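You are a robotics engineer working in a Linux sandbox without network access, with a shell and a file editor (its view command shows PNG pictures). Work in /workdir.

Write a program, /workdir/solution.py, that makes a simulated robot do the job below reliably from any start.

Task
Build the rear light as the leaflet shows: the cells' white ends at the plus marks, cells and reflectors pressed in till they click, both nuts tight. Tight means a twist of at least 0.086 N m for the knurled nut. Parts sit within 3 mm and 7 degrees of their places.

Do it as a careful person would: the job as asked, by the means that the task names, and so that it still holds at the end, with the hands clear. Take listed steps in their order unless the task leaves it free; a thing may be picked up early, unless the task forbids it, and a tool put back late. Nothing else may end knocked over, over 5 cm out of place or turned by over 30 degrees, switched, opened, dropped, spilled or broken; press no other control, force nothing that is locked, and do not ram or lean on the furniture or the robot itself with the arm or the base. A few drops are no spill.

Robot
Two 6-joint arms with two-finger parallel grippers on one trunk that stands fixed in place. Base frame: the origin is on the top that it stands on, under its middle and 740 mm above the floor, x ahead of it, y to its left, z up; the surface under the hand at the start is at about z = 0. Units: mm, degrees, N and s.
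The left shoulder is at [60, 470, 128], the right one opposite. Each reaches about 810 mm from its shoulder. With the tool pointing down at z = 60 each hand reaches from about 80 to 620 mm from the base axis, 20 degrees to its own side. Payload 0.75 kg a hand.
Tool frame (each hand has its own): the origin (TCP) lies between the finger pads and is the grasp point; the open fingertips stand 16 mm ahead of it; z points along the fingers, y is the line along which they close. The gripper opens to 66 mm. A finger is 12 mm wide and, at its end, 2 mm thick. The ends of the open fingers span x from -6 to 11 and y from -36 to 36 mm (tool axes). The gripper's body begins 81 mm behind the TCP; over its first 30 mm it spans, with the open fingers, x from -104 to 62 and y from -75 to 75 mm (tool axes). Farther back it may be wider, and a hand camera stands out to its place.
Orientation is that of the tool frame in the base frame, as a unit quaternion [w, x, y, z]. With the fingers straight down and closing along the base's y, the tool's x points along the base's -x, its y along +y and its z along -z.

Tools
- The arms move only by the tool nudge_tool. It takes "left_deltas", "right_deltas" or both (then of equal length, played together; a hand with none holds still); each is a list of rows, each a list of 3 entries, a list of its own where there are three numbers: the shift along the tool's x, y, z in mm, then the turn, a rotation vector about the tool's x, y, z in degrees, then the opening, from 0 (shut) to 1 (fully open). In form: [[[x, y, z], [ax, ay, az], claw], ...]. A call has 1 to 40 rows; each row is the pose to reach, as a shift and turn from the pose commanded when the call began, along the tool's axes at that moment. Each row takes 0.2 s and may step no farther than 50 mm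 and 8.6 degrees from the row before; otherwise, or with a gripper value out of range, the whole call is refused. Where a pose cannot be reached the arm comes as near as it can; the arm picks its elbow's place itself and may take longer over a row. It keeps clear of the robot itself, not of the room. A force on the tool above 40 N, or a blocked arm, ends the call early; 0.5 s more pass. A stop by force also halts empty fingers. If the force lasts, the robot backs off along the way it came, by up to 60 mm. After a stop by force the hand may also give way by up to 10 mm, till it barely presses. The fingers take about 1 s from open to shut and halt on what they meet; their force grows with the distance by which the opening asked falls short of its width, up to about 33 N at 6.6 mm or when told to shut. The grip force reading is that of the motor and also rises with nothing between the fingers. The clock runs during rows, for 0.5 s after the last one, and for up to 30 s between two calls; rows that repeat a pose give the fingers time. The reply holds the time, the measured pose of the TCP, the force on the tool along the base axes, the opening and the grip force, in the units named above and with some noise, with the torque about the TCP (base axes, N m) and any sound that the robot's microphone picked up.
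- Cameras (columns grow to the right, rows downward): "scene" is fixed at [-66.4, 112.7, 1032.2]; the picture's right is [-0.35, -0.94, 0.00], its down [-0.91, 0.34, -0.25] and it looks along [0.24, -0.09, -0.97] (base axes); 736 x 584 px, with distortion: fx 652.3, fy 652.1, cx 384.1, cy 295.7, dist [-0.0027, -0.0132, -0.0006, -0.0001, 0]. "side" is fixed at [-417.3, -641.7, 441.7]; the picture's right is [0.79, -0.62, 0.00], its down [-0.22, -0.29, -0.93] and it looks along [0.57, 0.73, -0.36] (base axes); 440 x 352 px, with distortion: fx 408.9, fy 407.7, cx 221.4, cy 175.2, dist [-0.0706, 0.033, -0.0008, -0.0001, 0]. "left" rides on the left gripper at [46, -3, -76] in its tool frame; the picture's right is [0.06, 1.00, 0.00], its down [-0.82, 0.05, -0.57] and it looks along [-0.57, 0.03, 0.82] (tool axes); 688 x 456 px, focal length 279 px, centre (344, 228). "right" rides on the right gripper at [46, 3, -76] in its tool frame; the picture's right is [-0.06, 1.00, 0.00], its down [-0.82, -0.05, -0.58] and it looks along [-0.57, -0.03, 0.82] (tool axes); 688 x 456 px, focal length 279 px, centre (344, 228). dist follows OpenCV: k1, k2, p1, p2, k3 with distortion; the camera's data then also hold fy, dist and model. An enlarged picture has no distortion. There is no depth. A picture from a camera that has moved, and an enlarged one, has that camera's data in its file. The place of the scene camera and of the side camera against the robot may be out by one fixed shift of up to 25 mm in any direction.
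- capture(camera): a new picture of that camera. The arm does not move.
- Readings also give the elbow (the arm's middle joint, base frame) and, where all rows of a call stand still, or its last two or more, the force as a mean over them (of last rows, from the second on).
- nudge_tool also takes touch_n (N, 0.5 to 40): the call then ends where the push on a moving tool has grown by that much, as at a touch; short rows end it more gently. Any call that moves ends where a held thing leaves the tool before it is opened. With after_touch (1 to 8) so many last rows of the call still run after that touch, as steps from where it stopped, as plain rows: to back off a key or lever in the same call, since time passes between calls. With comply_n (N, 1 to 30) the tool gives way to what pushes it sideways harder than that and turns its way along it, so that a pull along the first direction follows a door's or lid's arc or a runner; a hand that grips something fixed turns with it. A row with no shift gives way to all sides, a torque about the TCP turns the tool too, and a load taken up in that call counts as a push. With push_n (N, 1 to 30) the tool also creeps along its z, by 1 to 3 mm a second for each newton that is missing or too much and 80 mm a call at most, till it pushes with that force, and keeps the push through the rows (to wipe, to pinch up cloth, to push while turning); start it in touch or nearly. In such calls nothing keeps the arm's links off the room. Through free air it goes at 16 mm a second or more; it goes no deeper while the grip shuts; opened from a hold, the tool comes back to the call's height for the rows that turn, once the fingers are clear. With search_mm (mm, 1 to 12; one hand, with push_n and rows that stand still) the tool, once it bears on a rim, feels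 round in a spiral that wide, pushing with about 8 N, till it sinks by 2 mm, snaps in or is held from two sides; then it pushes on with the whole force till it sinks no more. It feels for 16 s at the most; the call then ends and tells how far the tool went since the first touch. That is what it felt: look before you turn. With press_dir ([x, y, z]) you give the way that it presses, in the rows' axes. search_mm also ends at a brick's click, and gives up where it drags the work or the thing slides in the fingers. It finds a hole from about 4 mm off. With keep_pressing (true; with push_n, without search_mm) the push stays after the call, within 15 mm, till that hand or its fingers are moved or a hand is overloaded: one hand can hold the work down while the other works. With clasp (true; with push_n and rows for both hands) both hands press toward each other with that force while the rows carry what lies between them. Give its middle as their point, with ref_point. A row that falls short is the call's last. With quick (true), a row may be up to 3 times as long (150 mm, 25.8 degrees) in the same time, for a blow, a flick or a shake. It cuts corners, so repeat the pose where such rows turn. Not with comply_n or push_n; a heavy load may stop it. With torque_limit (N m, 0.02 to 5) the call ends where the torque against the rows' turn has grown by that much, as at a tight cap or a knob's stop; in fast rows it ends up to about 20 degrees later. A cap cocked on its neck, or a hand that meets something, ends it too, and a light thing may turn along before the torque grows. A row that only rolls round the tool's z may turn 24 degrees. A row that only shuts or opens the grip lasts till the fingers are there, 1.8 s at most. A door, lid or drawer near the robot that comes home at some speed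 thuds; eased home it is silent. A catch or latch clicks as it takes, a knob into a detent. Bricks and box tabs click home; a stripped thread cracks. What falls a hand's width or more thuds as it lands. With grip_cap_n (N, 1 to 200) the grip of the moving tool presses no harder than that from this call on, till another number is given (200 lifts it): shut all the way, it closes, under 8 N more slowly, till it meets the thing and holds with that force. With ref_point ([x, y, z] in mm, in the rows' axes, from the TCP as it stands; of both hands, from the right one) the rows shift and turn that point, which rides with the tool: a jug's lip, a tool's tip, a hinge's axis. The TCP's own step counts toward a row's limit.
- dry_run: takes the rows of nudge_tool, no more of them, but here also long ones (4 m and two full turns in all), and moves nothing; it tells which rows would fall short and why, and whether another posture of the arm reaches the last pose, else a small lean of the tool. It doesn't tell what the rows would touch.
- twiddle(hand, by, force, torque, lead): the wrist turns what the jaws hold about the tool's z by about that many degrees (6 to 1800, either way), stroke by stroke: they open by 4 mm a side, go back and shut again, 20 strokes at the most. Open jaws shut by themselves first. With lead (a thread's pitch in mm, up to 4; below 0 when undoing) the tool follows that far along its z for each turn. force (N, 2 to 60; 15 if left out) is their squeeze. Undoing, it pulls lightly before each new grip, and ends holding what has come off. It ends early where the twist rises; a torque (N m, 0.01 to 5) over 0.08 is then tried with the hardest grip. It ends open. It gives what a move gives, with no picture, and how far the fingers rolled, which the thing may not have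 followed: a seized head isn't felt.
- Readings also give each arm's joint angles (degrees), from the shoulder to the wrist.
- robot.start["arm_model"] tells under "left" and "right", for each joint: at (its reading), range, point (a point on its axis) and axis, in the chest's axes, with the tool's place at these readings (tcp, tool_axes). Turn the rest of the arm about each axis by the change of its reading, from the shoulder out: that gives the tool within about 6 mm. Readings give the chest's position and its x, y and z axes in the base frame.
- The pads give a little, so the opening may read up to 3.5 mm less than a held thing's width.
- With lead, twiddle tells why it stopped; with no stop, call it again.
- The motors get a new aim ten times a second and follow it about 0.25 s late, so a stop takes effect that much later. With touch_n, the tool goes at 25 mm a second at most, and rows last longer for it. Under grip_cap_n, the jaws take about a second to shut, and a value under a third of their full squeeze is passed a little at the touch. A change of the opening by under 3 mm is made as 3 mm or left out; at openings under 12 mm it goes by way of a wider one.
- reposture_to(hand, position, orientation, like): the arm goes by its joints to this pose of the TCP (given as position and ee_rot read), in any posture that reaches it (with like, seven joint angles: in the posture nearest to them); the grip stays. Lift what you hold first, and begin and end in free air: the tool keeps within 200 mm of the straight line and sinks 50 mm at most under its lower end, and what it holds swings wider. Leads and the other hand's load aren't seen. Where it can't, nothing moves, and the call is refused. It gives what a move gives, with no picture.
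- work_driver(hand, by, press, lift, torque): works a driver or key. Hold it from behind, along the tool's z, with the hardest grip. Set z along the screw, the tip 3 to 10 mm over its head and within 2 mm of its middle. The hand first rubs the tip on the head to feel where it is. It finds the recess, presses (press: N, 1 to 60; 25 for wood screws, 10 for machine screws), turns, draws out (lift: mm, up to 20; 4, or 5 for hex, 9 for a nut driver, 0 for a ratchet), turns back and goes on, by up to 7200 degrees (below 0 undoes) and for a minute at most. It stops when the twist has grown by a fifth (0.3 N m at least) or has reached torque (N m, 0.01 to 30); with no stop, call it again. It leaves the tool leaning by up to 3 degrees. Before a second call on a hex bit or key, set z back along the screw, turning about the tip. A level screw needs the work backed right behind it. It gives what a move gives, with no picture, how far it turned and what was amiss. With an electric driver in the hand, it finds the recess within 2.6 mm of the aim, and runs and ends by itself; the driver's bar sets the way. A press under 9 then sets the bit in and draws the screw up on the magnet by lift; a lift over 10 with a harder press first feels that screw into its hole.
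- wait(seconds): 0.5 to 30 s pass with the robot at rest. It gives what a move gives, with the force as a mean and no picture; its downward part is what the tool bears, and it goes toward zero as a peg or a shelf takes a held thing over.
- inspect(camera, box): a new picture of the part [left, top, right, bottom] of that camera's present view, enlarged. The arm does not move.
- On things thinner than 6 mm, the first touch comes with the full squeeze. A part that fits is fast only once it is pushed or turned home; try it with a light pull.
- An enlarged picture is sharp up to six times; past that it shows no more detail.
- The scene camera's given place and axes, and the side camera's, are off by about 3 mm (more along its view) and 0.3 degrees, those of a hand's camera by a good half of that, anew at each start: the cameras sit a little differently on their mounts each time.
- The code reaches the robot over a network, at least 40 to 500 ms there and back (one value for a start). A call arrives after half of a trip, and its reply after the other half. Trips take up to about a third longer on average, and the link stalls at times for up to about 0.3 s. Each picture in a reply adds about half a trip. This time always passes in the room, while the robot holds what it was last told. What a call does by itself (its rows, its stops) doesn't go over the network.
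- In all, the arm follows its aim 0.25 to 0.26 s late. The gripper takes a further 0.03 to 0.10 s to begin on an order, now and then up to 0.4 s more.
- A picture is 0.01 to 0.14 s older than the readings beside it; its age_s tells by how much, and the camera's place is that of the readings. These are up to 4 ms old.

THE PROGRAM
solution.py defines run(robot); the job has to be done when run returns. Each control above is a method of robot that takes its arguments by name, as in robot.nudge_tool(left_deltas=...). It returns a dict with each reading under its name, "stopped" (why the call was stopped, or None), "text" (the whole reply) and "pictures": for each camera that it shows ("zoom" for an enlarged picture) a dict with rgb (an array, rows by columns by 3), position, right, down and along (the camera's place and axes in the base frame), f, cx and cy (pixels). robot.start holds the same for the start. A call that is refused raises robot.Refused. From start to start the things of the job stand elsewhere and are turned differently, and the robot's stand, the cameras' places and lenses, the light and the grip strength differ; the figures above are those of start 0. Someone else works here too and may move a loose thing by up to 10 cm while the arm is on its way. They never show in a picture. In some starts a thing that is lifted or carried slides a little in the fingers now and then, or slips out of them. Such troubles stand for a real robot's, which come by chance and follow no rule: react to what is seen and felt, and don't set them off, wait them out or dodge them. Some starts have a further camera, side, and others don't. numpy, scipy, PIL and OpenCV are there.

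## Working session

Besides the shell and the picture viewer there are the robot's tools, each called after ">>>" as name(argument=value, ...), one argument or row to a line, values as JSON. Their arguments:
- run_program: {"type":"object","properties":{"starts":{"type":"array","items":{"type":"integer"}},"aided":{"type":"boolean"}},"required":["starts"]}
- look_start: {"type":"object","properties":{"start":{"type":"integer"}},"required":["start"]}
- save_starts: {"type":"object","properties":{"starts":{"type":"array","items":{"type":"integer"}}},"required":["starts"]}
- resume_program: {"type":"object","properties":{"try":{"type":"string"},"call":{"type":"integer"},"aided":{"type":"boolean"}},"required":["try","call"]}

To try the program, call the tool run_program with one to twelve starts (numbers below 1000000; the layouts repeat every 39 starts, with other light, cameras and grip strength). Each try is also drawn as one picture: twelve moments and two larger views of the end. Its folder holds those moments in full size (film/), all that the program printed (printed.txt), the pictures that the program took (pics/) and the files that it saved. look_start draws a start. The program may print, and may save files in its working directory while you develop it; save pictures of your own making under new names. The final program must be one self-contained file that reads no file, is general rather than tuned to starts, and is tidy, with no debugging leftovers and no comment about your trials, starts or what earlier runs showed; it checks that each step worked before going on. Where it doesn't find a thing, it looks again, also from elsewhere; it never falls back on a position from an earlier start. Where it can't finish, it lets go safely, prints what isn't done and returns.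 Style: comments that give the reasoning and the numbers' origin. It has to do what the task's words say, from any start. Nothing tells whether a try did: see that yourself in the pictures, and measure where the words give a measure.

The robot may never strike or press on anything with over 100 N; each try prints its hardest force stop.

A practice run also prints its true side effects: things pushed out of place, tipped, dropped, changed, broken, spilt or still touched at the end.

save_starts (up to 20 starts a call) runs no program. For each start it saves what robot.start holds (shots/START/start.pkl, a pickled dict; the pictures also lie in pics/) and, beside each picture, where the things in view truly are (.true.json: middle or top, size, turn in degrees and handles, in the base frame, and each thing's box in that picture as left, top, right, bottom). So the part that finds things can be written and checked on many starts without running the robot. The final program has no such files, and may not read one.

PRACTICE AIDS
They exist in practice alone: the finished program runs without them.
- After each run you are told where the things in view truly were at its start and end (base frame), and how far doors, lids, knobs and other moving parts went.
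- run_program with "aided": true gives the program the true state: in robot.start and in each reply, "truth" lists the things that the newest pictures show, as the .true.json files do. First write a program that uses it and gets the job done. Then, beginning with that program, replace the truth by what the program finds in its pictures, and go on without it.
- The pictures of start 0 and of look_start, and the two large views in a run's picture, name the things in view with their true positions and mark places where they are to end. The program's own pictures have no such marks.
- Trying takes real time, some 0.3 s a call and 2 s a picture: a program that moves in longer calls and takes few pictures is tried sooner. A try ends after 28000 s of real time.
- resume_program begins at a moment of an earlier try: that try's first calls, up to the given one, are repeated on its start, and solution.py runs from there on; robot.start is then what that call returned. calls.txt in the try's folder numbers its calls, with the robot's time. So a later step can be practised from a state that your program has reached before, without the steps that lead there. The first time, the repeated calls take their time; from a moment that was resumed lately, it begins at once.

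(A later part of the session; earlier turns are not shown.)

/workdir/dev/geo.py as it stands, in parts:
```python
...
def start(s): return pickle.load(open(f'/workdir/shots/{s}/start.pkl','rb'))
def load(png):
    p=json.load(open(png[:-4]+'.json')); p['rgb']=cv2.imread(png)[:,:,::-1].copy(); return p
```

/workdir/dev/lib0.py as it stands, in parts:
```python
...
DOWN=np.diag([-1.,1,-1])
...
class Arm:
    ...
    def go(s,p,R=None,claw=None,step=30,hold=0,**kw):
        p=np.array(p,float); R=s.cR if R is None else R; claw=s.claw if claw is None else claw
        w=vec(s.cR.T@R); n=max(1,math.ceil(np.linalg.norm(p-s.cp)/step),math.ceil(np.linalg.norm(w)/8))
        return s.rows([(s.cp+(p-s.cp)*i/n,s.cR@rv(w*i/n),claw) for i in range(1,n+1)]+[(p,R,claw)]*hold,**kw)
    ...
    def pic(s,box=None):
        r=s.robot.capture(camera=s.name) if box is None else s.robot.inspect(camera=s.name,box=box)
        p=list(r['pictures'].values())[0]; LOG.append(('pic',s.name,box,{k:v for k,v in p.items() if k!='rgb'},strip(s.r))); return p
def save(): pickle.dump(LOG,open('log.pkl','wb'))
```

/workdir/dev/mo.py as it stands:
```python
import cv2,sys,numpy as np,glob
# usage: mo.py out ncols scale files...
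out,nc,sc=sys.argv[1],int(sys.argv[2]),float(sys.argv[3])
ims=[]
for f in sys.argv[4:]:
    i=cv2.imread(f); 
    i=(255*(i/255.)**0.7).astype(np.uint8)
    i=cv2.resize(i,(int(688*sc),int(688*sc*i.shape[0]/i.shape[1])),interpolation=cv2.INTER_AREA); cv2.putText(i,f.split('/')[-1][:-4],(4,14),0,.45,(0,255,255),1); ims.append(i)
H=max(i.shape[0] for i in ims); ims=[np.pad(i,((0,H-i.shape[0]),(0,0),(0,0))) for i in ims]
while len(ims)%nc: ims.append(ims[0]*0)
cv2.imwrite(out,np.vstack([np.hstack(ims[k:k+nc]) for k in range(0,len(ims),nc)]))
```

View /workdir/dev/a.png

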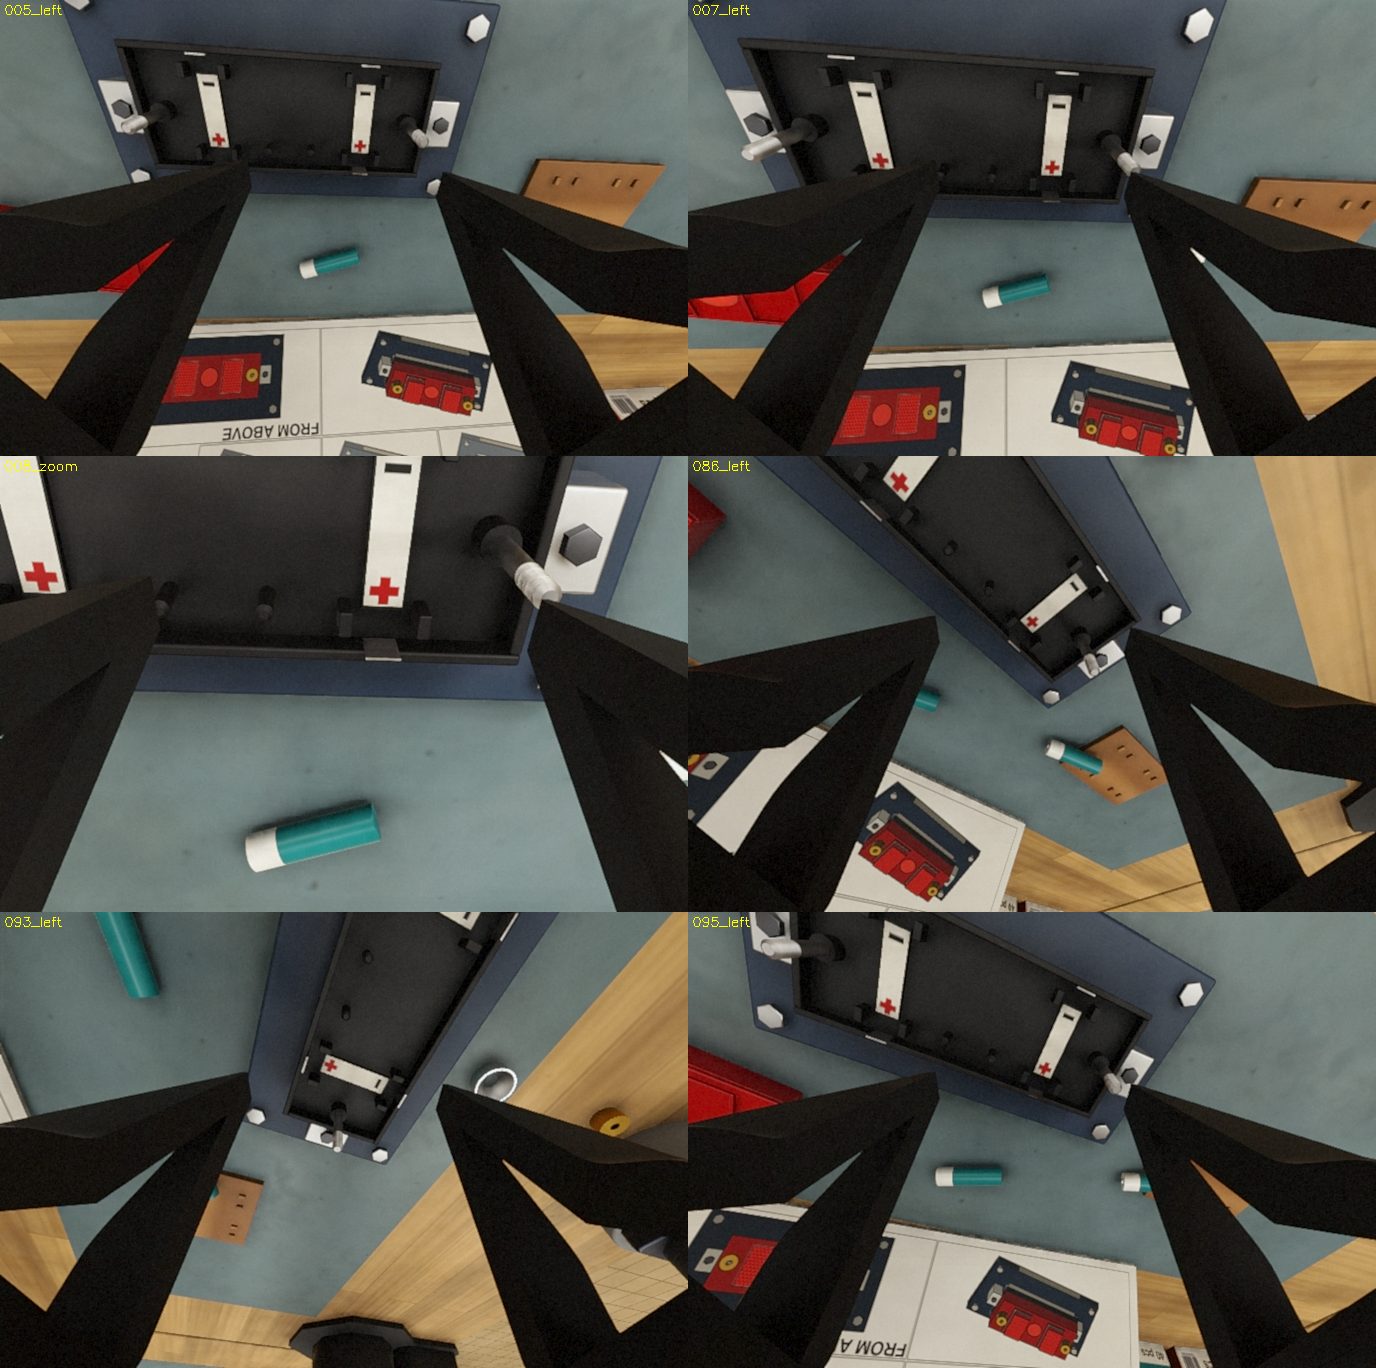

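```bash
cd /workdir/dev; cat > kin.py <<'E'
import numpy as np
from scipy.spatial.transform import Rotation as Rot
def Rx(d): c,s=np.cos(np.radians(d)),np.sin(np.radians(d)); return np.array([[1,0,0],[0,c,-s],[0,s,c]])
def Ry(d): c,s=np.cos(np.radians(d)),np.sin(np.radians(d)); return np.array([[c,0,s],[0,1,0],[-s,0,c]])
def Rz(d): c,s=np.cos(np.radians(d)),np.sin(np.radians(d)); return np.array([[c,-s,0],[s,c,0],[0,0,1]])
def vec(R): return Rot.from_matrix(R).as_rotvec(degrees=True)
def fk(q,sg,P=(60,470,128,60,300,300,199.7)):
    R=Rz(-sg*q[0])@Ry(q[1]); p=np.array([P[0],sg*P[1],P[2]])+R@[P[3],0,P[4]]
    R=R@Ry(q[2]); p=p+R@[0,0,P[5]]
    R=R@Rz(-sg*q[3])@Ry(q[4])@Rz(-sg*q[5])
    return p+R@[0,0,P[6]],R
def ik(p,R,sg,q0):
    q=np.array(q0,float)
    for it in range(20):
        p0,R0=fk(q,sg); e=np.r_[p-p0,vec(R@R0.T)]
        if abs(e).max()<1e-5: break
        J=np.array([np.r_[(a:=fk(q+1e-3*np.eye(6)[j],sg))[0]-p0,vec(a[1]@R0.T)]/1e-3 for j in range(6)]).T
        q+=np.linalg.solve(J,e)
    return q
def rd(r,n):
    q=r[n+'_ee_rot']; return np.array(r[n+'_position']),Rot.from_quat([q[1],q[2],q[3],q[0]]).as_matrix(),np.array(r[n+'_joint angles'])[[0,1,3,4,5,6]]
E
cat > t2.py <<'E'
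from kin import *; from geo import start
import pickle
np.set_printoptions(linewidth=200,suppress=True,precision=2)
from scipy.optimize import least_squares
D=[]
for s in range(39):
    d=start(s)
    for n,sg in(('left',1),('right',-1)):
        m=d['arm_model'][n]; D.append((np.array(m['tcp'])+[0,0,128],np.array(m['tool_axes']).T,np.array(m['at'])[[0,1,3,4,5,6]],sg))
L=pickle.load(open('../runs/005_start5/log.pkl','rb'))
for e in L:
    if e[0]=='move': D.append(rd(e[4],'left')+(1,))
f=lambda P:np.concatenate([fk(q,sg,P)[0]-p for p,R,q,sg in D])
r=least_squares(lambda x:f((60,470,128,60,300,300,x[0])),[199.7]); print(r.x,np.std(r.fun), np.abs([vec(fk(q,sg)[1]@R.T) for p,R,q,sg in D]).max(0))
for e in L[:70]:
    if e[0]=='move':
        p,R,q=rd(e[4],'left'); qm=ik(p,R,1,q); qc=ik(e[2],e[3],1,q); print(qc,qm,qm-qc)
E
python3 t2.py; python3 -c "import matplotlib; print(matplotlib.__version__)"; python3 -c "import numba"; which gcc
```

```text
[199.53] 0.2910955628075881 [0.16 0.19 0.19]
[ 67.3   41.63  31.45   0.   106.92  67.3 ] [ 67.54  43.06  29.61  -0.8  108.25  66.96] [ 0.25  1.43 -1.84 -0.8   1.33 -0.34]
[67.3  37.76 51.99 -0.   90.25 67.3 ] [67.4  40.62 50.15 -0.76 91.64 67.05] [ 0.1   2.86 -1.84 -0.76  1.4  -0.25]
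[67.3  38.25 57.83  0.   83.92 67.3 ] [67.28 40.19 56.99 -0.7  84.77 67.01] [-0.02  1.94 -0.84 -0.7   0.84 -0.29]
[67.3  38.25 57.83  0.   83.92 67.3 ] [67.3  40.13 57.07 -0.8  84.7  67.04] [ 0.    1.88 -0.76 -0.8   0.77 -0.25]
[67.3  38.25 57.83  0.   83.92 67.3 ] [67.28 40.01 57.26 -0.76 84.53 67.02] [-0.02  1.76 -0.57 -0.76  0.61 -0.28]
[67.3  38.25 57.83  0.   83.92 67.3 ] [67.3  39.98 57.28 -0.76 84.53 67.15] [ 0.    1.74 -0.55 -0.76  0.61 -0.14]
[67.1  38.45 57.47 -0.   84.08 67.1 ] [67.16 40.03 57.11 -0.76 84.66 67.13] [ 0.06  1.58 -0.37 -0.76  0.58  0.03]
[66.9  38.65 57.11 -0.   84.24 66.9 ] [67.08 40.1  56.92 -0.76 84.78 67.16] [ 0.18  1.45 -0.19 -0.76  0.54  0.26]
[66.7  38.86 56.75 -0.   84.4  66.7 ] [66.78 39.96 56.63 -0.8  84.7  66.98] [ 0.08  1.1  -0.12 -0.8   0.3   0.27]
[66.51 39.06 56.37  0.   84.56 66.51] [66.69 39.93 56.66 -0.91 84.65 66.9 ] [ 0.19  0.86  0.29 -0.91  0.08  0.4 ]
[66.31 39.28 55.99  0.   84.73 66.31] [66.47 39.93 56.63 -0.91 84.66 66.68] [ 0.16  0.66  0.64 -0.91 -0.07  0.37]
[66.51 39.06 56.37 -0.   84.56 66.51] [66.46 40.01 56.35 -0.87 84.76 66.54] [-0.05  0.95 -0.02 -0.87  0.2   0.04]
[66.7  38.86 56.75  0.   84.4  66.7 ] [66.6  40.01 56.36 -0.87 84.76 66.57] [-0.11  1.15 -0.38 -0.87  0.36 -0.13]
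[66.9  38.65 57.11  0.   84.24 66.9 ] [66.8  40.03 56.94 -0.89 84.52 66.9 ] [-0.1   1.38 -0.17 -0.89  0.28 -0.  ]
[67.1  38.45 57.47  0.   84.08 67.1 ] [66.95 40.01 57.06 -0.89 84.42 67.04] [-0.15  1.56 -0.41 -0.89  0.35 -0.05]
[67.3  38.25 57.83  0.   83.92 67.3 ] [66.96 39.96 57.79 -0.92 84.11 67.19] [-0.33  1.71 -0.04 -0.92  0.18 -0.11]
[67.5  38.05 58.18  0.   83.77 67.5 ] [67.   39.83 58.09 -1.02 83.9  67.24] [-0.5   1.77 -0.09 -1.02  0.13 -0.26]
[67.7  37.86 58.52  0.   83.62 67.7 ] [67.11 39.79 58.3  -1.17 83.78 67.49] [-0.58  1.94 -0.22 -1.17  0.16 -0.21]
[67.9  37.67 58.86  0.   83.47 67.9 ] [67.21 39.71 58.52 -1.25 83.86 67.71] [-0.69  2.04 -0.34 -1.25  0.39 -0.19]
[68.1  37.48 59.2   0.   83.33 68.1 ] [67.55 39.53 58.94 -1.28 83.74 68.06] [-0.55  2.06 -0.26 -1.28  0.41 -0.04]
[68.3  37.29 59.53  0.   83.18 68.3 ] [67.68 39.29 59.45 -1.13 83.41 68.17] [-0.62  2.   -0.08 -1.13  0.22 -0.13]
[68.1  37.48 59.2   0.   83.33 68.1 ] [67.72 39.25 59.52 -1.13 83.38 68.21] [-0.38  1.77  0.32 -1.13  0.05  0.11]
[67.9  37.67 58.86  0.   83.47 67.9 ] [67.75 39.33 59.11 -1.17 83.81 68.24] [-0.15  1.66  0.25 -1.17  0.34  0.35]
[67.7  37.86 58.52  0.   83.62 67.7 ] [67.75 39.32 59.09 -1.17 83.84 68.24] [ 0.05  1.46  0.56 -1.17  0.23  0.55]
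[67.5  38.05 58.18  0.   83.77 67.5 ] [67.75 39.25 58.97 -1.13 83.92 68.12] [ 0.25  1.2   0.79 -1.13  0.15  0.62]
[67.3  38.25 57.83  0.   83.92 67.3 ] [67.61 39.21 58.22 -0.98 84.03 67.61] [ 0.31  0.97  0.39 -0.98  0.1   0.31]
[67.21 37.78 58.66 -0.   83.56 67.21] [67.52 39.34 58.07 -1.02 84.15 67.64] [ 0.31  1.56 -0.59 -1.02  0.59  0.43]
[67.13 37.31 59.49 -0.   83.2  67.13] [67.53 39.26 58.62 -1.07 83.79 67.55] [ 0.4   1.95 -0.87 -1.07  0.59  0.42]
[67.04 36.86 60.29 -0.   82.85 67.04] [67.33 38.92 59.68 -1.06 83.32 67.47] [ 0.28  2.06 -0.62 -1.06  0.48  0.42]
[66.96 36.41 61.09 -0.   82.5  66.96] [67.23 38.45 60.87 -1.   82.75 67.37] [ 0.27  2.04 -0.21 -1.    0.24  0.41]
[66.87 35.96 61.87 -0.   82.17 66.87] [67.   38.08 61.53 -1.01 82.45 67.15] [ 0.13  2.12 -0.34 -1.01  0.29  0.28]
[66.96 36.41 61.09  0.   82.5  66.96] [67.05 38.07 61.2  -1.07 82.65 67.32] [ 0.09  1.66  0.11 -1.07  0.14  0.36]
[67.04 36.86 60.29  0.   82.85 67.04] [67.03 38.13 60.64 -1.08 82.89 67.29] [-0.01  1.27  0.35 -1.08  0.04  0.25]
[67.13 37.31 59.49  0.   83.2  67.13] [67.09 38.01 60.1  -0.9  83.13 67.21] [-0.04  0.69  0.61 -0.9  -0.07  0.08]
[67.21 37.78 58.66 -0.   83.56 67.21] [67.14 37.97 59.61 -0.98 83.25 67.26] [-0.07  0.2   0.95 -0.98 -0.31  0.05]
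[67.3  38.25 57.83 -0.   83.92 67.3 ] [67.32 38.31 58.64 -1.04 83.74 67.32] [ 0.02  0.06  0.81 -1.04 -0.18  0.03]
[67.38 38.73 56.98  0.   84.3  67.38] [67.38 39.08 57.43 -1.04 84.18 67.38] [-0.    0.35  0.45 -1.04 -0.12 -0.  ]
[67.46 39.21 56.11  0.   84.68 67.46] [67.44 39.42 56.69 -1.04 84.58 67.43] [-0.02  0.21  0.58 -1.04 -0.1  -0.03]
[67.54 39.7  55.23 -0.   85.07 67.54] [67.6  39.83 55.99 -1.03 84.87 67.59] [ 0.06  0.13  0.76 -1.03 -0.2   0.04]
[67.63 40.2  54.32  0.   85.47 67.63] [67.59 40.51 54.76 -0.93 85.47 67.55] [-0.04  0.31  0.43 -0.93 -0.01 -0.07]
[67.71 40.72 53.4   0.   85.88 67.71] [67.75 40.89 54.02 -1.03 85.79 67.72] [ 0.05  0.17  0.61 -1.03 -0.09  0.01]
[67.63 40.2  54.32  0.   85.47 67.63] [67.71 40.93 53.95 -0.92 85.85 67.67] [ 0.09  0.73 -0.37 -0.92  0.38  0.04]
[67.54 39.7  55.23 -0.   85.07 67.54] [67.75 41.   54.83 -1.04 85.49 67.73] [ 0.2   1.3  -0.4  -1.04  0.42  0.18]
[67.46 39.21 56.11 -0.   84.68 67.46] [67.77 40.88 55.74 -1.06 85.05 67.76] [ 0.31  1.67 -0.37 -1.06  0.38  0.3 ]
[67.38 38.73 56.98 -0.   84.3  67.38] [67.72 40.65 56.55 -0.96 84.51 67.71] [ 0.34  1.93 -0.43 -0.96  0.21  0.33]
[67.3  38.25 57.83 -0.   83.92 67.3 ] [67.73 40.36 57.05 -0.98 84.06 67.61] [ 0.43  2.11 -0.78 -0.98  0.13  0.32]
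[67.3  38.19 57.54 -0.   84.27 67.3 ] [67.73 40.33 57.09 -0.98 84.04 67.61] [ 0.43  2.14 -0.45 -0.98 -0.23  0.31]
[67.3  38.14 57.25 -0.   84.61 67.3 ] [67.73 40.29 57.14 -0.98 84.02 67.5 ] [ 0.44  2.15 -0.1  -0.98 -0.59  0.21]
[67.3  38.1  56.95  0.   84.96 67.3 ] [67.74 40.25 57.18 -0.98 84.03 67.51] [ 0.44  2.16  0.23 -0.98 -0.93  0.21]
[67.3  38.05 56.64  0.   85.31 67.3 ] [67.7  40.25 57.08 -0.87 84.17 67.34] [ 0.4   2.2   0.44 -0.87 -1.14  0.04]
[67.3  38.01 56.33 -0.   85.66 67.3 ] [67.55 40.08 56.9  -0.8  85.53 67.29] [ 0.26  2.07  0.57 -0.8  -0.12 -0.01]
[67.3  38.05 56.64 -0.   85.31 67.3 ] [67.56 40.04 56.91 -0.91 85.53 67.31] [ 0.26  1.99  0.27 -0.91  0.22  0.01]
[67.3  38.1  56.95 -0.   84.96 67.3 ] [67.52 40.07 56.8  -0.89 85.24 67.27] [ 0.22  1.97 -0.14 -0.89  0.28 -0.03]
[67.3  38.14 57.25 -0.   84.61 67.3 ] [67.51 39.93 57.2  -0.8  84.77 67.37] [ 0.22  1.79 -0.04 -0.8   0.16  0.07]
[67.3  38.19 57.54 -0.   84.27 67.3 ] [67.53 39.96 57.23 -0.86 84.57 67.28] [ 0.23  1.76 -0.31 -0.86  0.3  -0.02]
[67.3  38.25 57.83 -0.   83.92 67.3 ] [67.51 39.89 57.51 -0.86 84.36 67.27] [ 0.22  1.64 -0.32 -0.86  0.43 -0.03]
[67.3  38.3  58.11 -0.   83.58 67.3 ] [67.55 39.85 57.58 -0.96 84.28 67.43] [ 0.25  1.55 -0.54 -0.96  0.7   0.14]
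[67.3  38.36 58.39 -0.   83.24 67.3 ] [67.54 39.5  58.17 -0.94 83.69 67.42] [ 0.24  1.14 -0.23 -0.94  0.44  0.13]
[67.3  38.42 58.67  0.   82.91 67.3 ] [67.52 39.4  58.32 -0.9  83.52 67.4 ] [ 0.22  0.98 -0.35 -0.9   0.62  0.11]
[67.3  38.49 58.94  0.   82.57 67.3 ] [67.47 39.35 58.42 -0.75 83.42 67.33] [ 0.17  0.86 -0.52 -0.75  0.85  0.03]
[67.3  38.56 59.2   0.   82.24 67.3 ] [67.51 39.31 58.49 -0.85 83.34 67.38] [ 0.21  0.75 -0.72 -0.85  1.1   0.09]
[67.3  38.49 58.94  0.   82.57 67.3 ] [67.5  39.28 58.53 -0.85 83.33 67.38] [ 0.2   0.79 -0.41 -0.85  0.75  0.08]
[67.3  38.42 58.67  0.   82.91 67.3 ] [67.5  39.28 58.52 -0.85 83.34 67.38] [ 0.2   0.86 -0.15 -0.85  0.43  0.08]
[67.3  38.36 58.39  0.   83.24 67.3 ] [67.5  39.28 58.52 -0.85 83.34 67.38] [ 0.2   0.92  0.12 -0.85  0.1   0.08]
[67.3  38.3  58.11  0.   83.58 67.3 ] [67.51 39.31 58.49 -0.9  83.45 67.39] [ 0.21  1.    0.38 -0.9  -0.13  0.09]
[67.3  38.25 57.83  0.   83.92 67.3 ] [67.53 39.33 58.43 -0.88 83.74 67.41] [ 0.24  1.08  0.6  -0.88 -0.18  0.11]Traceback (most recent call last):
  File "<string>", line 1, in <module>
    import matplotlib; print(matplotlib.__version__)
    ^^^^^^^^^^^^^^^^^
ModuleNotFoundError: No module named 'matplotlib'
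Traceback (most recent call last):
  File "<string>", line 1, in <module>
    import numba
ModuleNotFoundError: No module named 'numba'
which: no gcc in (/usr/local/sbin:/usr/local/bin:/usr/sbin:/usr/bin:/sbin:/bin)
```

```bash
cd /workdir; cat >> dev/lib0.py <<'E'
def camR(p):
    R=np.array([p['right'],p['down'],p['along']],float).T
    u,s,v=np.linalg.svd(R); return u@v
def proj(p,X):
    c=(np.atleast_2d(X)-np.array(p['position']))@camR(p); return c[:,:2]/c[:,2:]*p['f']+[p['cx'],p['cy']]
E
cat dev/lib0.py > solution.py; cat >> solution.py <<'E'
def zoomat(A,X,size):
    p=A.pic(); u,v=proj(p,X)[0]; d=np.linalg.norm(X-p['position']); w=max(115,size/d*279); h=w*456/688
    u=np.clip(u,w/2,688-w/2); v=np.clip(v,h/2,456-h/2)
    A.pic([int(u-w/2),int(v-h/2),int(u+w/2),int(v+h/2)])
def run(robot):
    L=Arm(robot,'left'); R=Arm(robot,'right')
    def view(A,X,yaw,back,z,size):
        X=np.array(X,float); d=Rz(yaw)@[1,0,0]
        A.go([A.cp[0],A.cp[1],max(A.cp[2],120)])
        A.go(np.r_[(X-back*d)[:2],A.cp[2]],Rz(yaw)@DOWN); A.go(np.r_[(X-back*d)[:2],z]); zoomat(A,X,size)
    H=np.array([265,-35,30.])
    view(L,H,0,0,110,200); view(L,H,0,90,70,200); view(L,H+[0,40,0],-90,110,70,150); view(L,H+[0,40,0],-45,80,80,130);view(L,H,-160,110,90,200)
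    view(L,[381,-15,7],-90,50,55,90); view(L,[172,-18,5],-120,30,55,70)
    L.go([250,0,200]); L.go([300,400,200],DOWN)
    view(R,[290,-336,5],0,40,55,90); view(R,[371,-207,11],80,0,80,170); view(R,[371,-207,11],0,70,60,200); view(R,[196,-211,6],0,40,55,70)
    view(R,[61,-161,7],90,0,55,90); view(R,[61,-161,7],120,70,50,90); view(R,H,30,0,110,200); view(R,H,90,90,90,200)
    R.go([200,-330,150],DOWN)
    for c in (1,.75,.5,.25,0):
        R.go(R.cp,claw=c,hold=3); print(R.r['right_opening']); R.pic()
    R.pic([287,140,402,216])
    save()
E
```

```text
(no output)
```

>>> run_program(
  starts=[5],
)

```text
start 5: the program ran to its end; ended at 88 s after 89 calls; force stops 0; side effects: none; picture: runs/006_start5/film.png
truly, at the start (base frame, mm): diode board middle [61.0, -161.0, 7.0], turned -14.0 degrees; mirror cup middle [172.0, -18.0, 5.0], turned 110.0 degrees; light cover middle [371.0, -207.0, 11.0], turned -99.0 degrees; battery cell middle [334.0, 123.0, 12.0], turned -155.0 degrees; prism reflector middle [149.0, -309.0, 5.0], turned -176.0 degrees; knurled nut middle [77.0, -25.0, 6.0], turned 160.0 degrees; battery cell middle [381.0, -15.0, 7.0], turned -160.0 degrees; prism reflector middle [290.0, -336.0, 5.0], turned 132.0 degrees; knurled nut middle [196.0, -211.0, 6.0], turned -30.0 degrees; carrier clip box middle [660.0, 450.0, 55.0], turned -88.0 degrees; lens wipe box middle [660.0, 325.0, 38.0], turned -94.0 degrees
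truly, at the end (base frame, mm): diode board middle [61.0, -161.0, 7.0], turned -14.0 degrees; mirror cup middle [172.0, -18.0, 5.0], turned 110.0 degrees; light cover middle [371.0, -207.0, 11.0], turned -99.0 degrees; battery cell middle [334.0, 123.0, 12.0], turned -155.0 degrees; prism reflector middle [149.0, -309.0, 5.0], turned -176.0 degrees; knurled nut middle [77.0, -25.0, 6.0], turned 160.0 degrees; battery cell middle [381.0, -15.0, 7.0], turned -160.0 degrees; prism reflector middle [290.0, -336.0, 5.0], turned 132.0 degrees; knurled nut middle [196.0, -211.0, 6.0], turned -30.0 degrees; carrier clip box middle [660.0, 450.0, 55.0], turned -88.0 degrees; lens wipe box middle [660.0, 325.0, 38.0], turned -94.0 degrees; scrap tray middle [215.0, 850.0, 15.0], turned -90.0 degrees
66.0
50.0
33.0
16.0
0.0
```

```bash
cd /workdir; ls runs/006_start5/pics/*.png | xargs -n1 basename | tr '\n' ' '; Z=($(ls runs/006_start5/pics/*zoom.png)); python3 dev/mo.py dev/a.png 2 1 ${Z[@]:0:6};  python3 dev/mo.py dev/b.png 2 1 ${Z[@]:6:6}; python3 dev/mo.py dev/c.png 2 1 ${Z[12]} ${Z[14]} ${Z[15]} $(ls runs/006_start5/pics/*right.png | tail -5 | sed -n '1p;3p;5p')
```

```text
000_left.png 000_right.png 000_scene.png 000_side.png 005_left.png 006_zoom.png 010_left.png 011_zoom.png 016_left.png 017_zoom.png 021_left.png 022_zoom.png 028_left.png 029_zoom.png 033_left.png 034_zoom.png 039_left.png 040_zoom.png 048_right.png 049_zoom.png 054_right.png 055_zoom.png 060_right.png 061_zoom.png 065_right.png 066_zoom.png 071_right.png 072_zoom.png 077_right.png 078_zoom.png 083_right.png 084_zoom.png 089_right.png 090_zoom.png 093_right.png 096_right.png 098_right.png 100_right.png 103_right.png 104_zoom.png 
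```

View /workdir/dev/a.png

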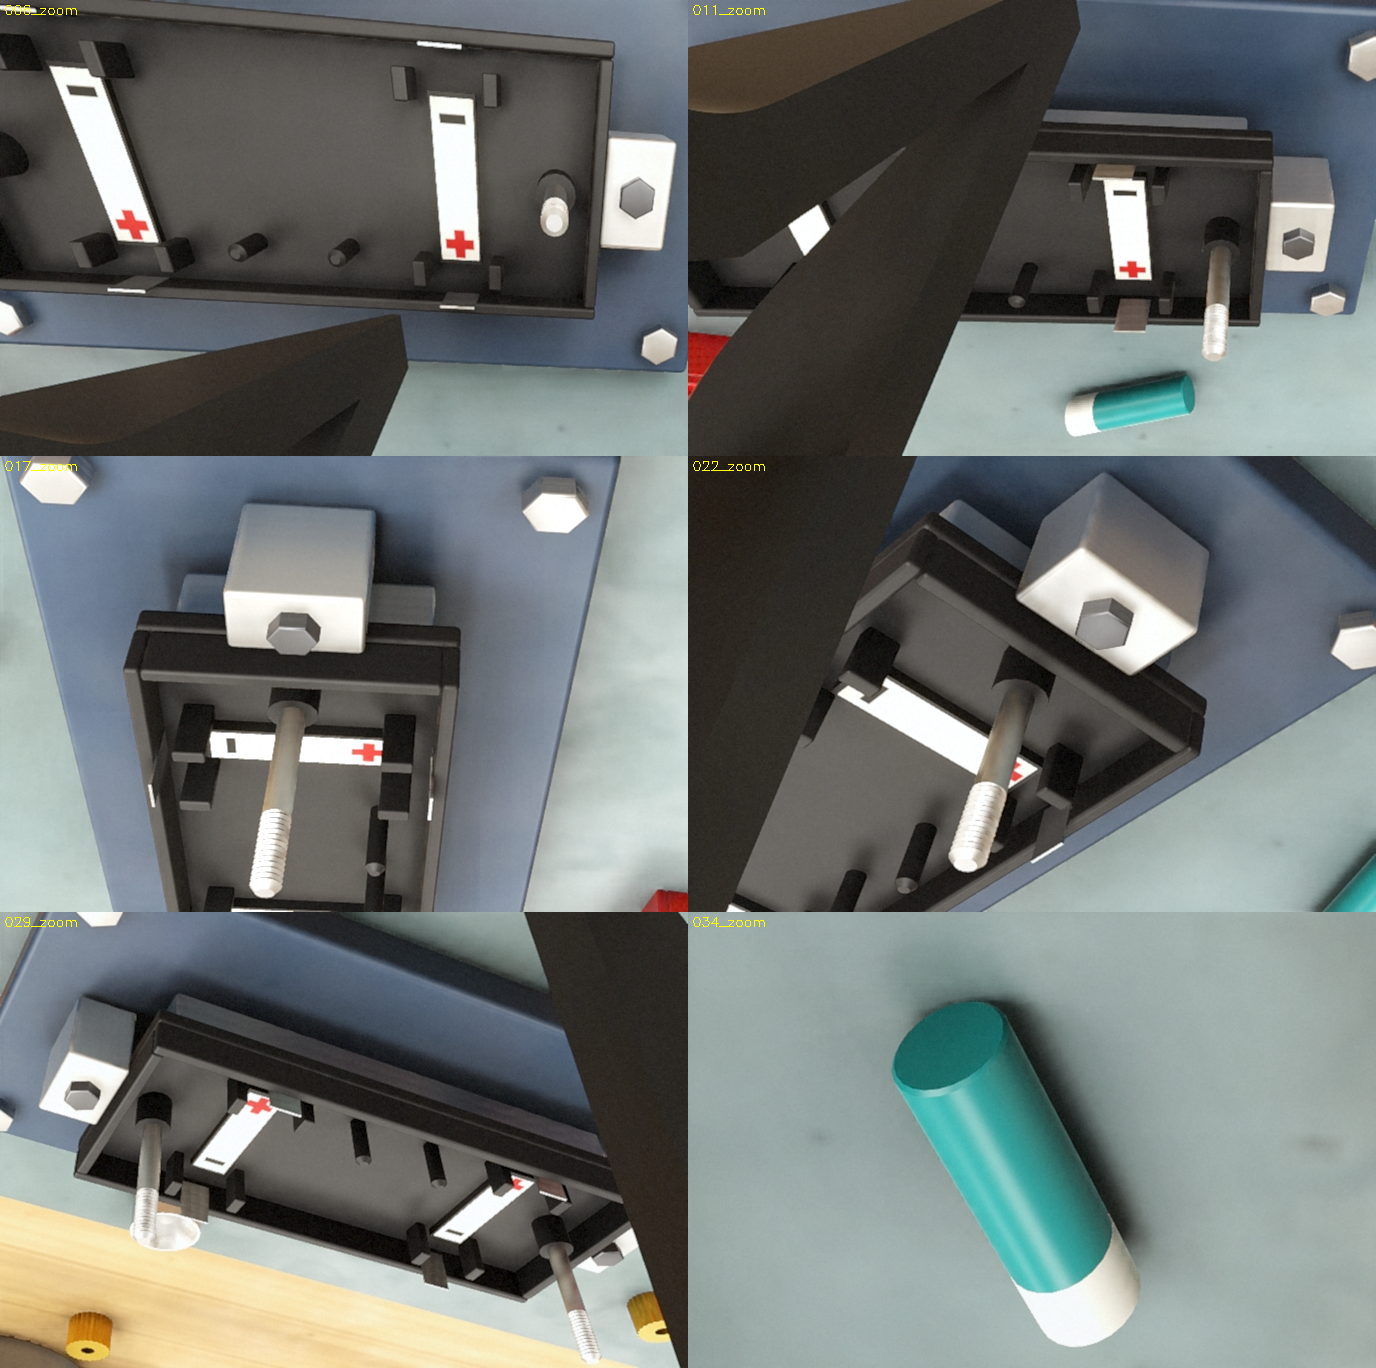

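View /workdir/dev/b.png

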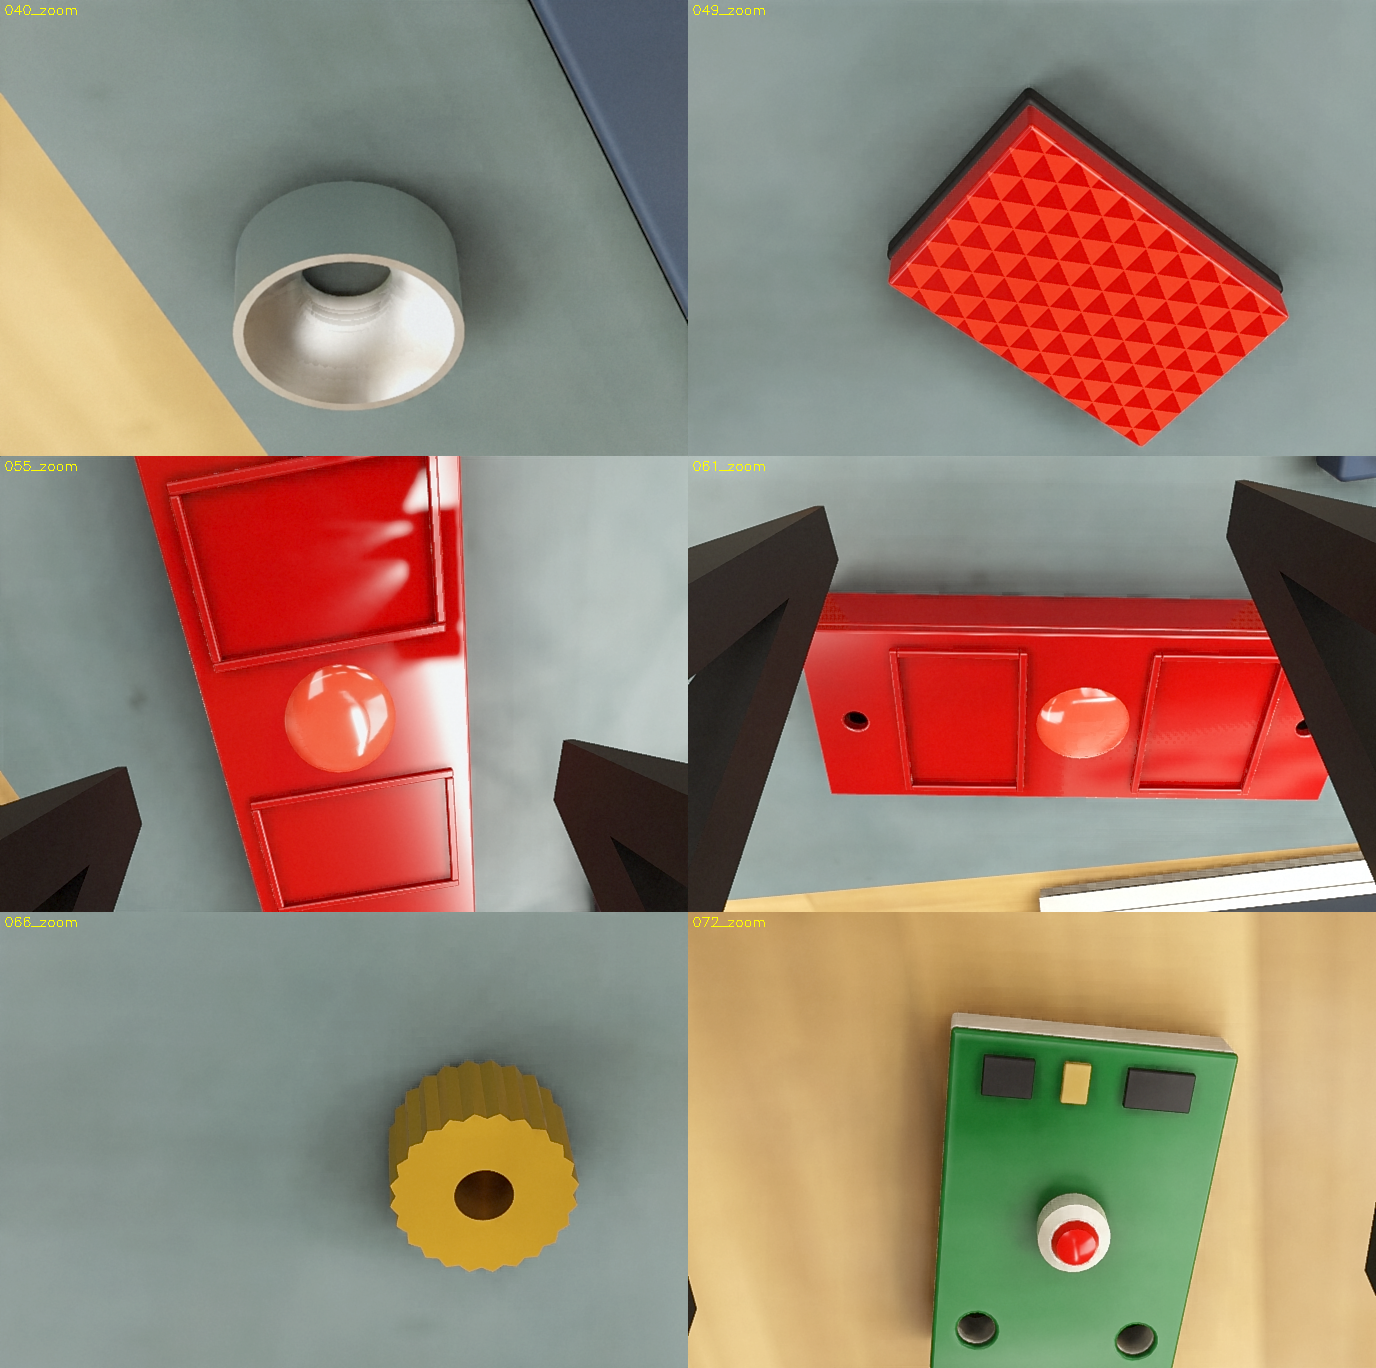

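View /workdir/dev/c.png

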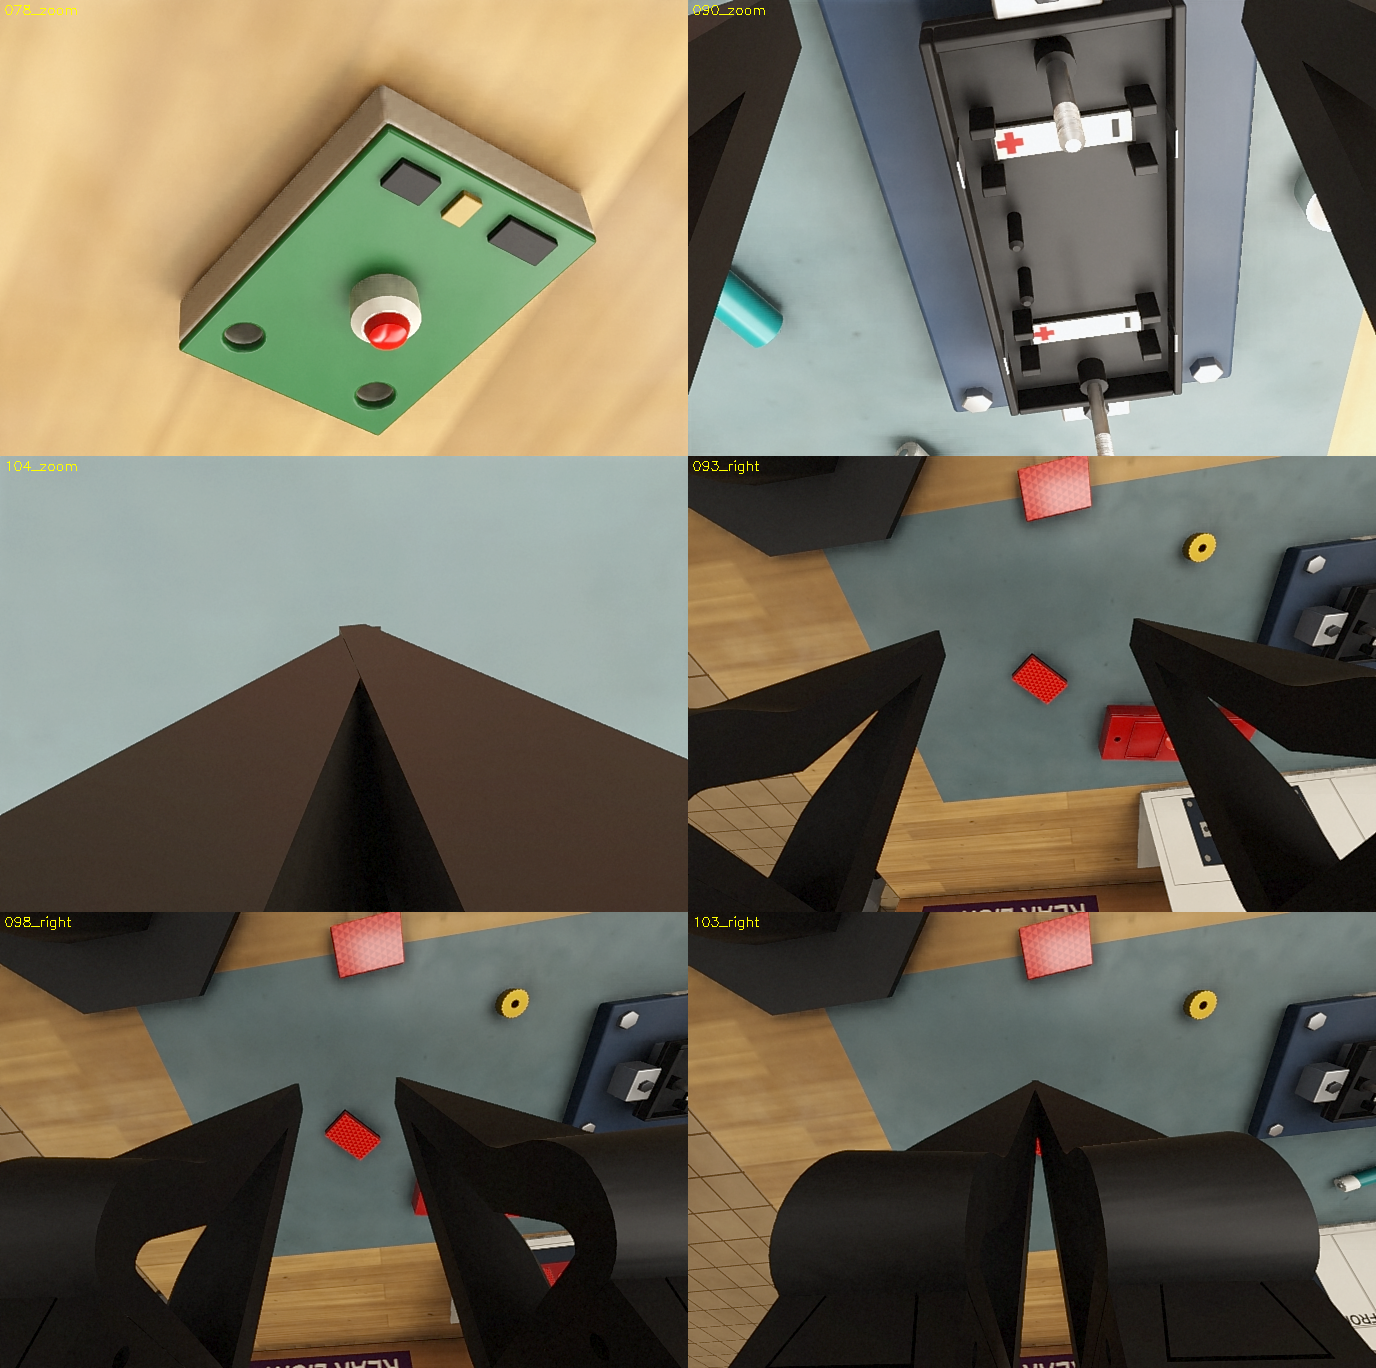

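```bash
cd /workdir/dev; cat > ba0.py <<'E'
from geo import *
from scipy.optimize import least_squares
np.set_printoptions(linewidth=200,suppress=True,precision=2)
# point = (kind, sx, sy)
obs={
'../runs/004_start5/pics/005_zoom.png':(0,0,582/552,[('bolt',1,1,77,157),('bolt',1,-1,625,110),('bolt',-1,-1,655,343),('bolt',-1,1,97,391),('plate',1,1,46,138),('plate',1,-1,653,87),('plate',-1,-1,688,372),('plate',-1,1,72,425),('foot',-1,1,73,434),('foot',-1,-1,687,381),
 ('lo',1,1,234,200),('li',1,1,261,198),('lo',-1,1,243,293),('li',-1,1,270,291),('li',1,-1,459,181),('lo',1,-1,486,179),('li',-1,-1,469,272),('lo',-1,-1,496,270),('stud',0,1,179,217),('stud',0,-1,553,186),('co',1,1,101,227),('co',-1,1,106,291),('co',1,-1,622,182),('co',-1,-1,630,245),('hous',1,1,143,172),('hous',1,-1,572,137),('peg',1,1,327,187),('peg',1,-1,393,181)]),
'../runs/006_start5/pics/006_zoom.png':(0,0,1,[('li',-1,1,429,95),('lo',-1,1,474,96),('li',1,1,442,260),('lo',1,1,480,261),('lo',-1,-1,50,67),('lo',1,-1,119,241),('li',1,-1,159,243),('bolt',1,1,659,346),('stud',0,1,554,221),('peg',1,1,338,257),('peg',1,-1,239,251),('ci',-1,1,612,136),('co',-1,1,676,139),('co',1,1,664,250),('ci',1,1,602,247),('hous',1,1,594,318),('hous',-1,1,614,55),('cb',0,1,638,199),('tab',1,1,457,307),('tab',-1,1,439,45),('tab',1,-1,126,290),('clipi',-1,1,400,77),('clipo',-1,1,490,84),('clipi',1,1,419,274),('clipo',1,1,495,279)]),
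'../runs/006_start5/pics/011_zoom.png':(688,0,1,[('li',1,1,1116,279),('lo',1,1,1152,280),('bolt',1,1,1328,301),('stud',0,1,1214,353),('peg',1,1,1016,301),('co',-1,1,1334,204),('co',1,1,1324,271),('ci',1,1,1268,270),('hous',1,1,1260,326),('hous',-1,1,1273,162),('cb',0,1,1298,247),('tab',1,1,1130,331),('tab',-1,1,1113,179),('plate',1,1,1353,314),('boss',0,1,1221,241)]),
'../runs/006_start5/pics/017_zoom.png':(0,456,1,[('bolt',-1,1,54,487),('bolt',1,1,555,512),('co',-1,1,224,592),('co',1,1,370,597),('ci',1,1,365,653),('ci',-1,1,228,647),('cb',0,1,294,638),('stud',0,1,266,892),('hous',-1,1,123,672),('hous',1,1,459,686),('peg',1,1,375,869),('tab',1,1,430,802),('tab',-1,1,151,796),('boss',0,1,294,711),('clipo',-1,1,190,756),('clipo',1,1,398,765),('clipi',-1,1,196,804),('clipi',1,1,394,813),('cfoot',-1,1,243,504),('cfoot',1,1,376,510)]),
'../runs/006_start5/pics/022_zoom.png':(688,456,1,[('co',-1,1,1056,559),('co',1,1,1171,634),('ci',1,1,1133,675),('ci',-1,1,1017,597),('cb',0,1,1102,630),('stud',0,1,966,864),('peg',1,1,906,886),('hous',1,1,1194,757),('hous',-1,1,918,557),('tab',1,1,1047,853),('lo',1,1,1039,770),('boss',0,1,1021,683),('bolt',1,1,1360,647)]),
'../runs/006_start5/pics/090_zoom.png':(688,0,1,[('bolt',1,1,977,403),('bolt',-1,1,1208,372),('stud',0,-1,1073,145),('peg',1,-1,1017,246),('peg',1,1,1027,301),('li',1,-1,998,160),('li',-1,-1,1134,140),('hous',1,1,1011,416),('hous',-1,1,1182,394),('hous',1,-1,920,44),('plate',1,1,956,412),('tab',1,-1,961,175),('tab',-1,-1,1177,143),('tab',-1,1,1176,343),('lo',1,1,1035,346),('boss',0,1,1094,384)]),
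'../runs/006_start5/pics/029_zoom.png':(0,912,1,[('peg',1,1,364,1160),('peg',1,-1,438,1182),('stud',0,-1,591,1359),('hous',-1,1,76,1176),('hous',-1,-1,524,1301),('hous',1,1,153,1052),('cb',0,1,81,1099),('co',-1,1,40,1109),('boss',0,1,153,1119),('boss',0,-1,552,1246),('lo',-1,1,193,1165),('li',-1,1,219,1175)]),
}
K=dict(bolt=(45,96,14),plate=(55,106,10),foot=(55,106,0),lo=(17,43,28),li=(17,33,28),stud=(0,62,65),co=(11,88,35),ci=(11,73,35),hous=(29,72,35),peg=(17,11,40),cb=(0,80,37),tab=(26,38,40),clipi=(20,30,38),clipo=(20,46,38),boss=(0,62,33),cfoot=(11,88,10))
ks=list(K); P=[load(f) for f in obs]
def res(x):
    D=dict(zip(ks,x[:3*len(ks)].reshape(-1,3))); c=x[3*len(ks):].reshape(-1,6); out=[]
    for i,(p,(ox,oy,sc,o)) in enumerate(zip(P,obs.values())):
        X=np.array([D[k]*[a,b,1] for k,a,b,u,v in o])+[265,-35,0]
        R=Rot.from_rotvec(c[i,3:],degrees=True).as_matrix()@camR(p); cc=(X-np.array(p['position'])-c[i,:3])@R
        out.append((cc[:,:2]/cc[:,2:]*p['f']+[p['cx'],p['cy']]-[[u-ox,(v-oy)*sc] for k,a,b,u,v in o]).ravel())
    out+=[c[0,3:]*10,[c[0,2]/3,D['foot'][2]*10,D['hous'][1]*3-216],(D['foot']-D['plate'])[:2],(D['cfoot']-D['co'])[:2],[D['cfoot'][2]-D['plate'][2]],[D[k][0] for k in('stud','cb','boss')]]
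    return np.concatenate(out)
r=least_squares(res,np.r_[np.array(list(K.values()),float).ravel(),np.zeros(6*len(P))],loss='soft_l1')
print(np.median(abs(r.fun)),abs(r.fun).max())
for k,v in zip(ks,r.x[:3*len(ks)].reshape(-1,3)): print(k,v)
c=r.x[3*len(ks):].reshape(-1,6); print(c)
pickle.dump({f:(np.array(p['position'])+c[i,:3]-[265,-35,0],Rot.from_rotvec(c[i,3:],degrees=True).as_matrix()@camR(p)) for i,(f,p) in enumerate(zip(obs,P))},open('cams0.pkl','wb'))
E
python3 ba0.py
```

```text
0.48309346848557766 24.722941645721107
bolt [44.72 95.47 15.9 ]
plate [ 55.09 105.96  11.69]
foot [ 55.23 106.35   0.  ]
lo [17.48 43.36 31.11]
li [17.48 33.97 31.33]
stud [-0.   62.01 65.47]
co [12.22 89.13 31.31]
ci [12.13 74.33 31.6 ]
hous [28.86 73.   36.61]
peg [16.32 11.02 39.87]
cb [-0.   81.41 34.2 ]
tab [26.15 38.72 40.82]
clipi [19.55 29.42 37.52]
clipo [19.65 47.77 37.67]
boss [ 0.   61.91 35.06]
cfoot [12.26 88.86 12.63]
[[-3.27  5.27 -2.06  0.07 -0.03 -0.31]
 [10.17  7.78 -1.87  0.87  1.52  0.66]
 [ 8.12  7.09 -2.86  1.31  0.95  0.84]
 [ 5.14  9.43 -1.21  1.1   0.77  1.3 ]
 [ 7.57  9.22  0.13  1.32  1.48  0.83]
 [ 9.06 -2.82 -2.11 -0.15  3.64 -4.72]
 [12.04  8.02 -3.44  1.06  1.79  0.27]]
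```

```bash
cd /workdir/dev; cat > t3.py <<'E'
from geo import *
import glob
fs=sorted(glob.glob('../runs/006_start5/pics/*right.png'))[-5:]
ims=[]
for f in (fs[0],fs[2],fs[3]):
    i=cv2.imread(f); i=(255*(i/255.)**0.5).astype(np.uint8)
    ims.append(i)
z=lambda i,b,s:cv2.resize(i[b[1]:b[3],b[0]:b[2]],None,fx=s,fy=s,interpolation=cv2.INTER_CUBIC)
cv2.imwrite('a.png',np.vstack([z(i,(174,150,524,260),4) for i in ims]))
L=pickle.load(open('../runs/006_start5/log.pkl','rb'))
from kin import *
for n in ('left','right'):
    Ts=[]
    for s in range(39):
        d=start(s); m=d['arm_model'][n]; p=d['pictures'][n]; R=np.array(m['tool_axes']).T; t=np.array(m['tcp'])+[0,0,128]
        Ts.append(np.r_[R.T@(p['position']-t),(R.T@camR(p)).T.ravel()])
    print(n,np.mean(Ts,0).round(4),np.std(Ts,0).round(4))
E
python3 t3.py
```

```text
left [ 4.64037e+01 -2.80280e+00 -7.62117e+01  5.97000e-02  9.98200e-01
 -2.00000e-04 -8.16800e-01  4.87000e-02 -5.74800e-01 -5.73700e-01
  3.45000e-02  8.18300e-01] [2.922e-01 2.871e-01 9.630e-02 8.000e-04 1.000e-04 8.000e-04 5.000e-04
 9.000e-04 7.000e-04 7.000e-04 7.000e-04 5.000e-04]
right [ 4.65452e+01  2.69990e+00 -7.59427e+01 -6.00000e-02  9.98200e-01
 -2.00000e-04 -8.16800e-01 -4.92000e-02 -5.74700e-01 -5.73700e-01
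 -3.43000e-02  8.18300e-01] [4.980e-01 5.307e-01 1.087e-01 8.000e-04 1.000e-04 8.000e-04 5.000e-04
 9.000e-04 7.000e-04 8.000e-04 7.000e-04 5.000e-04]
```

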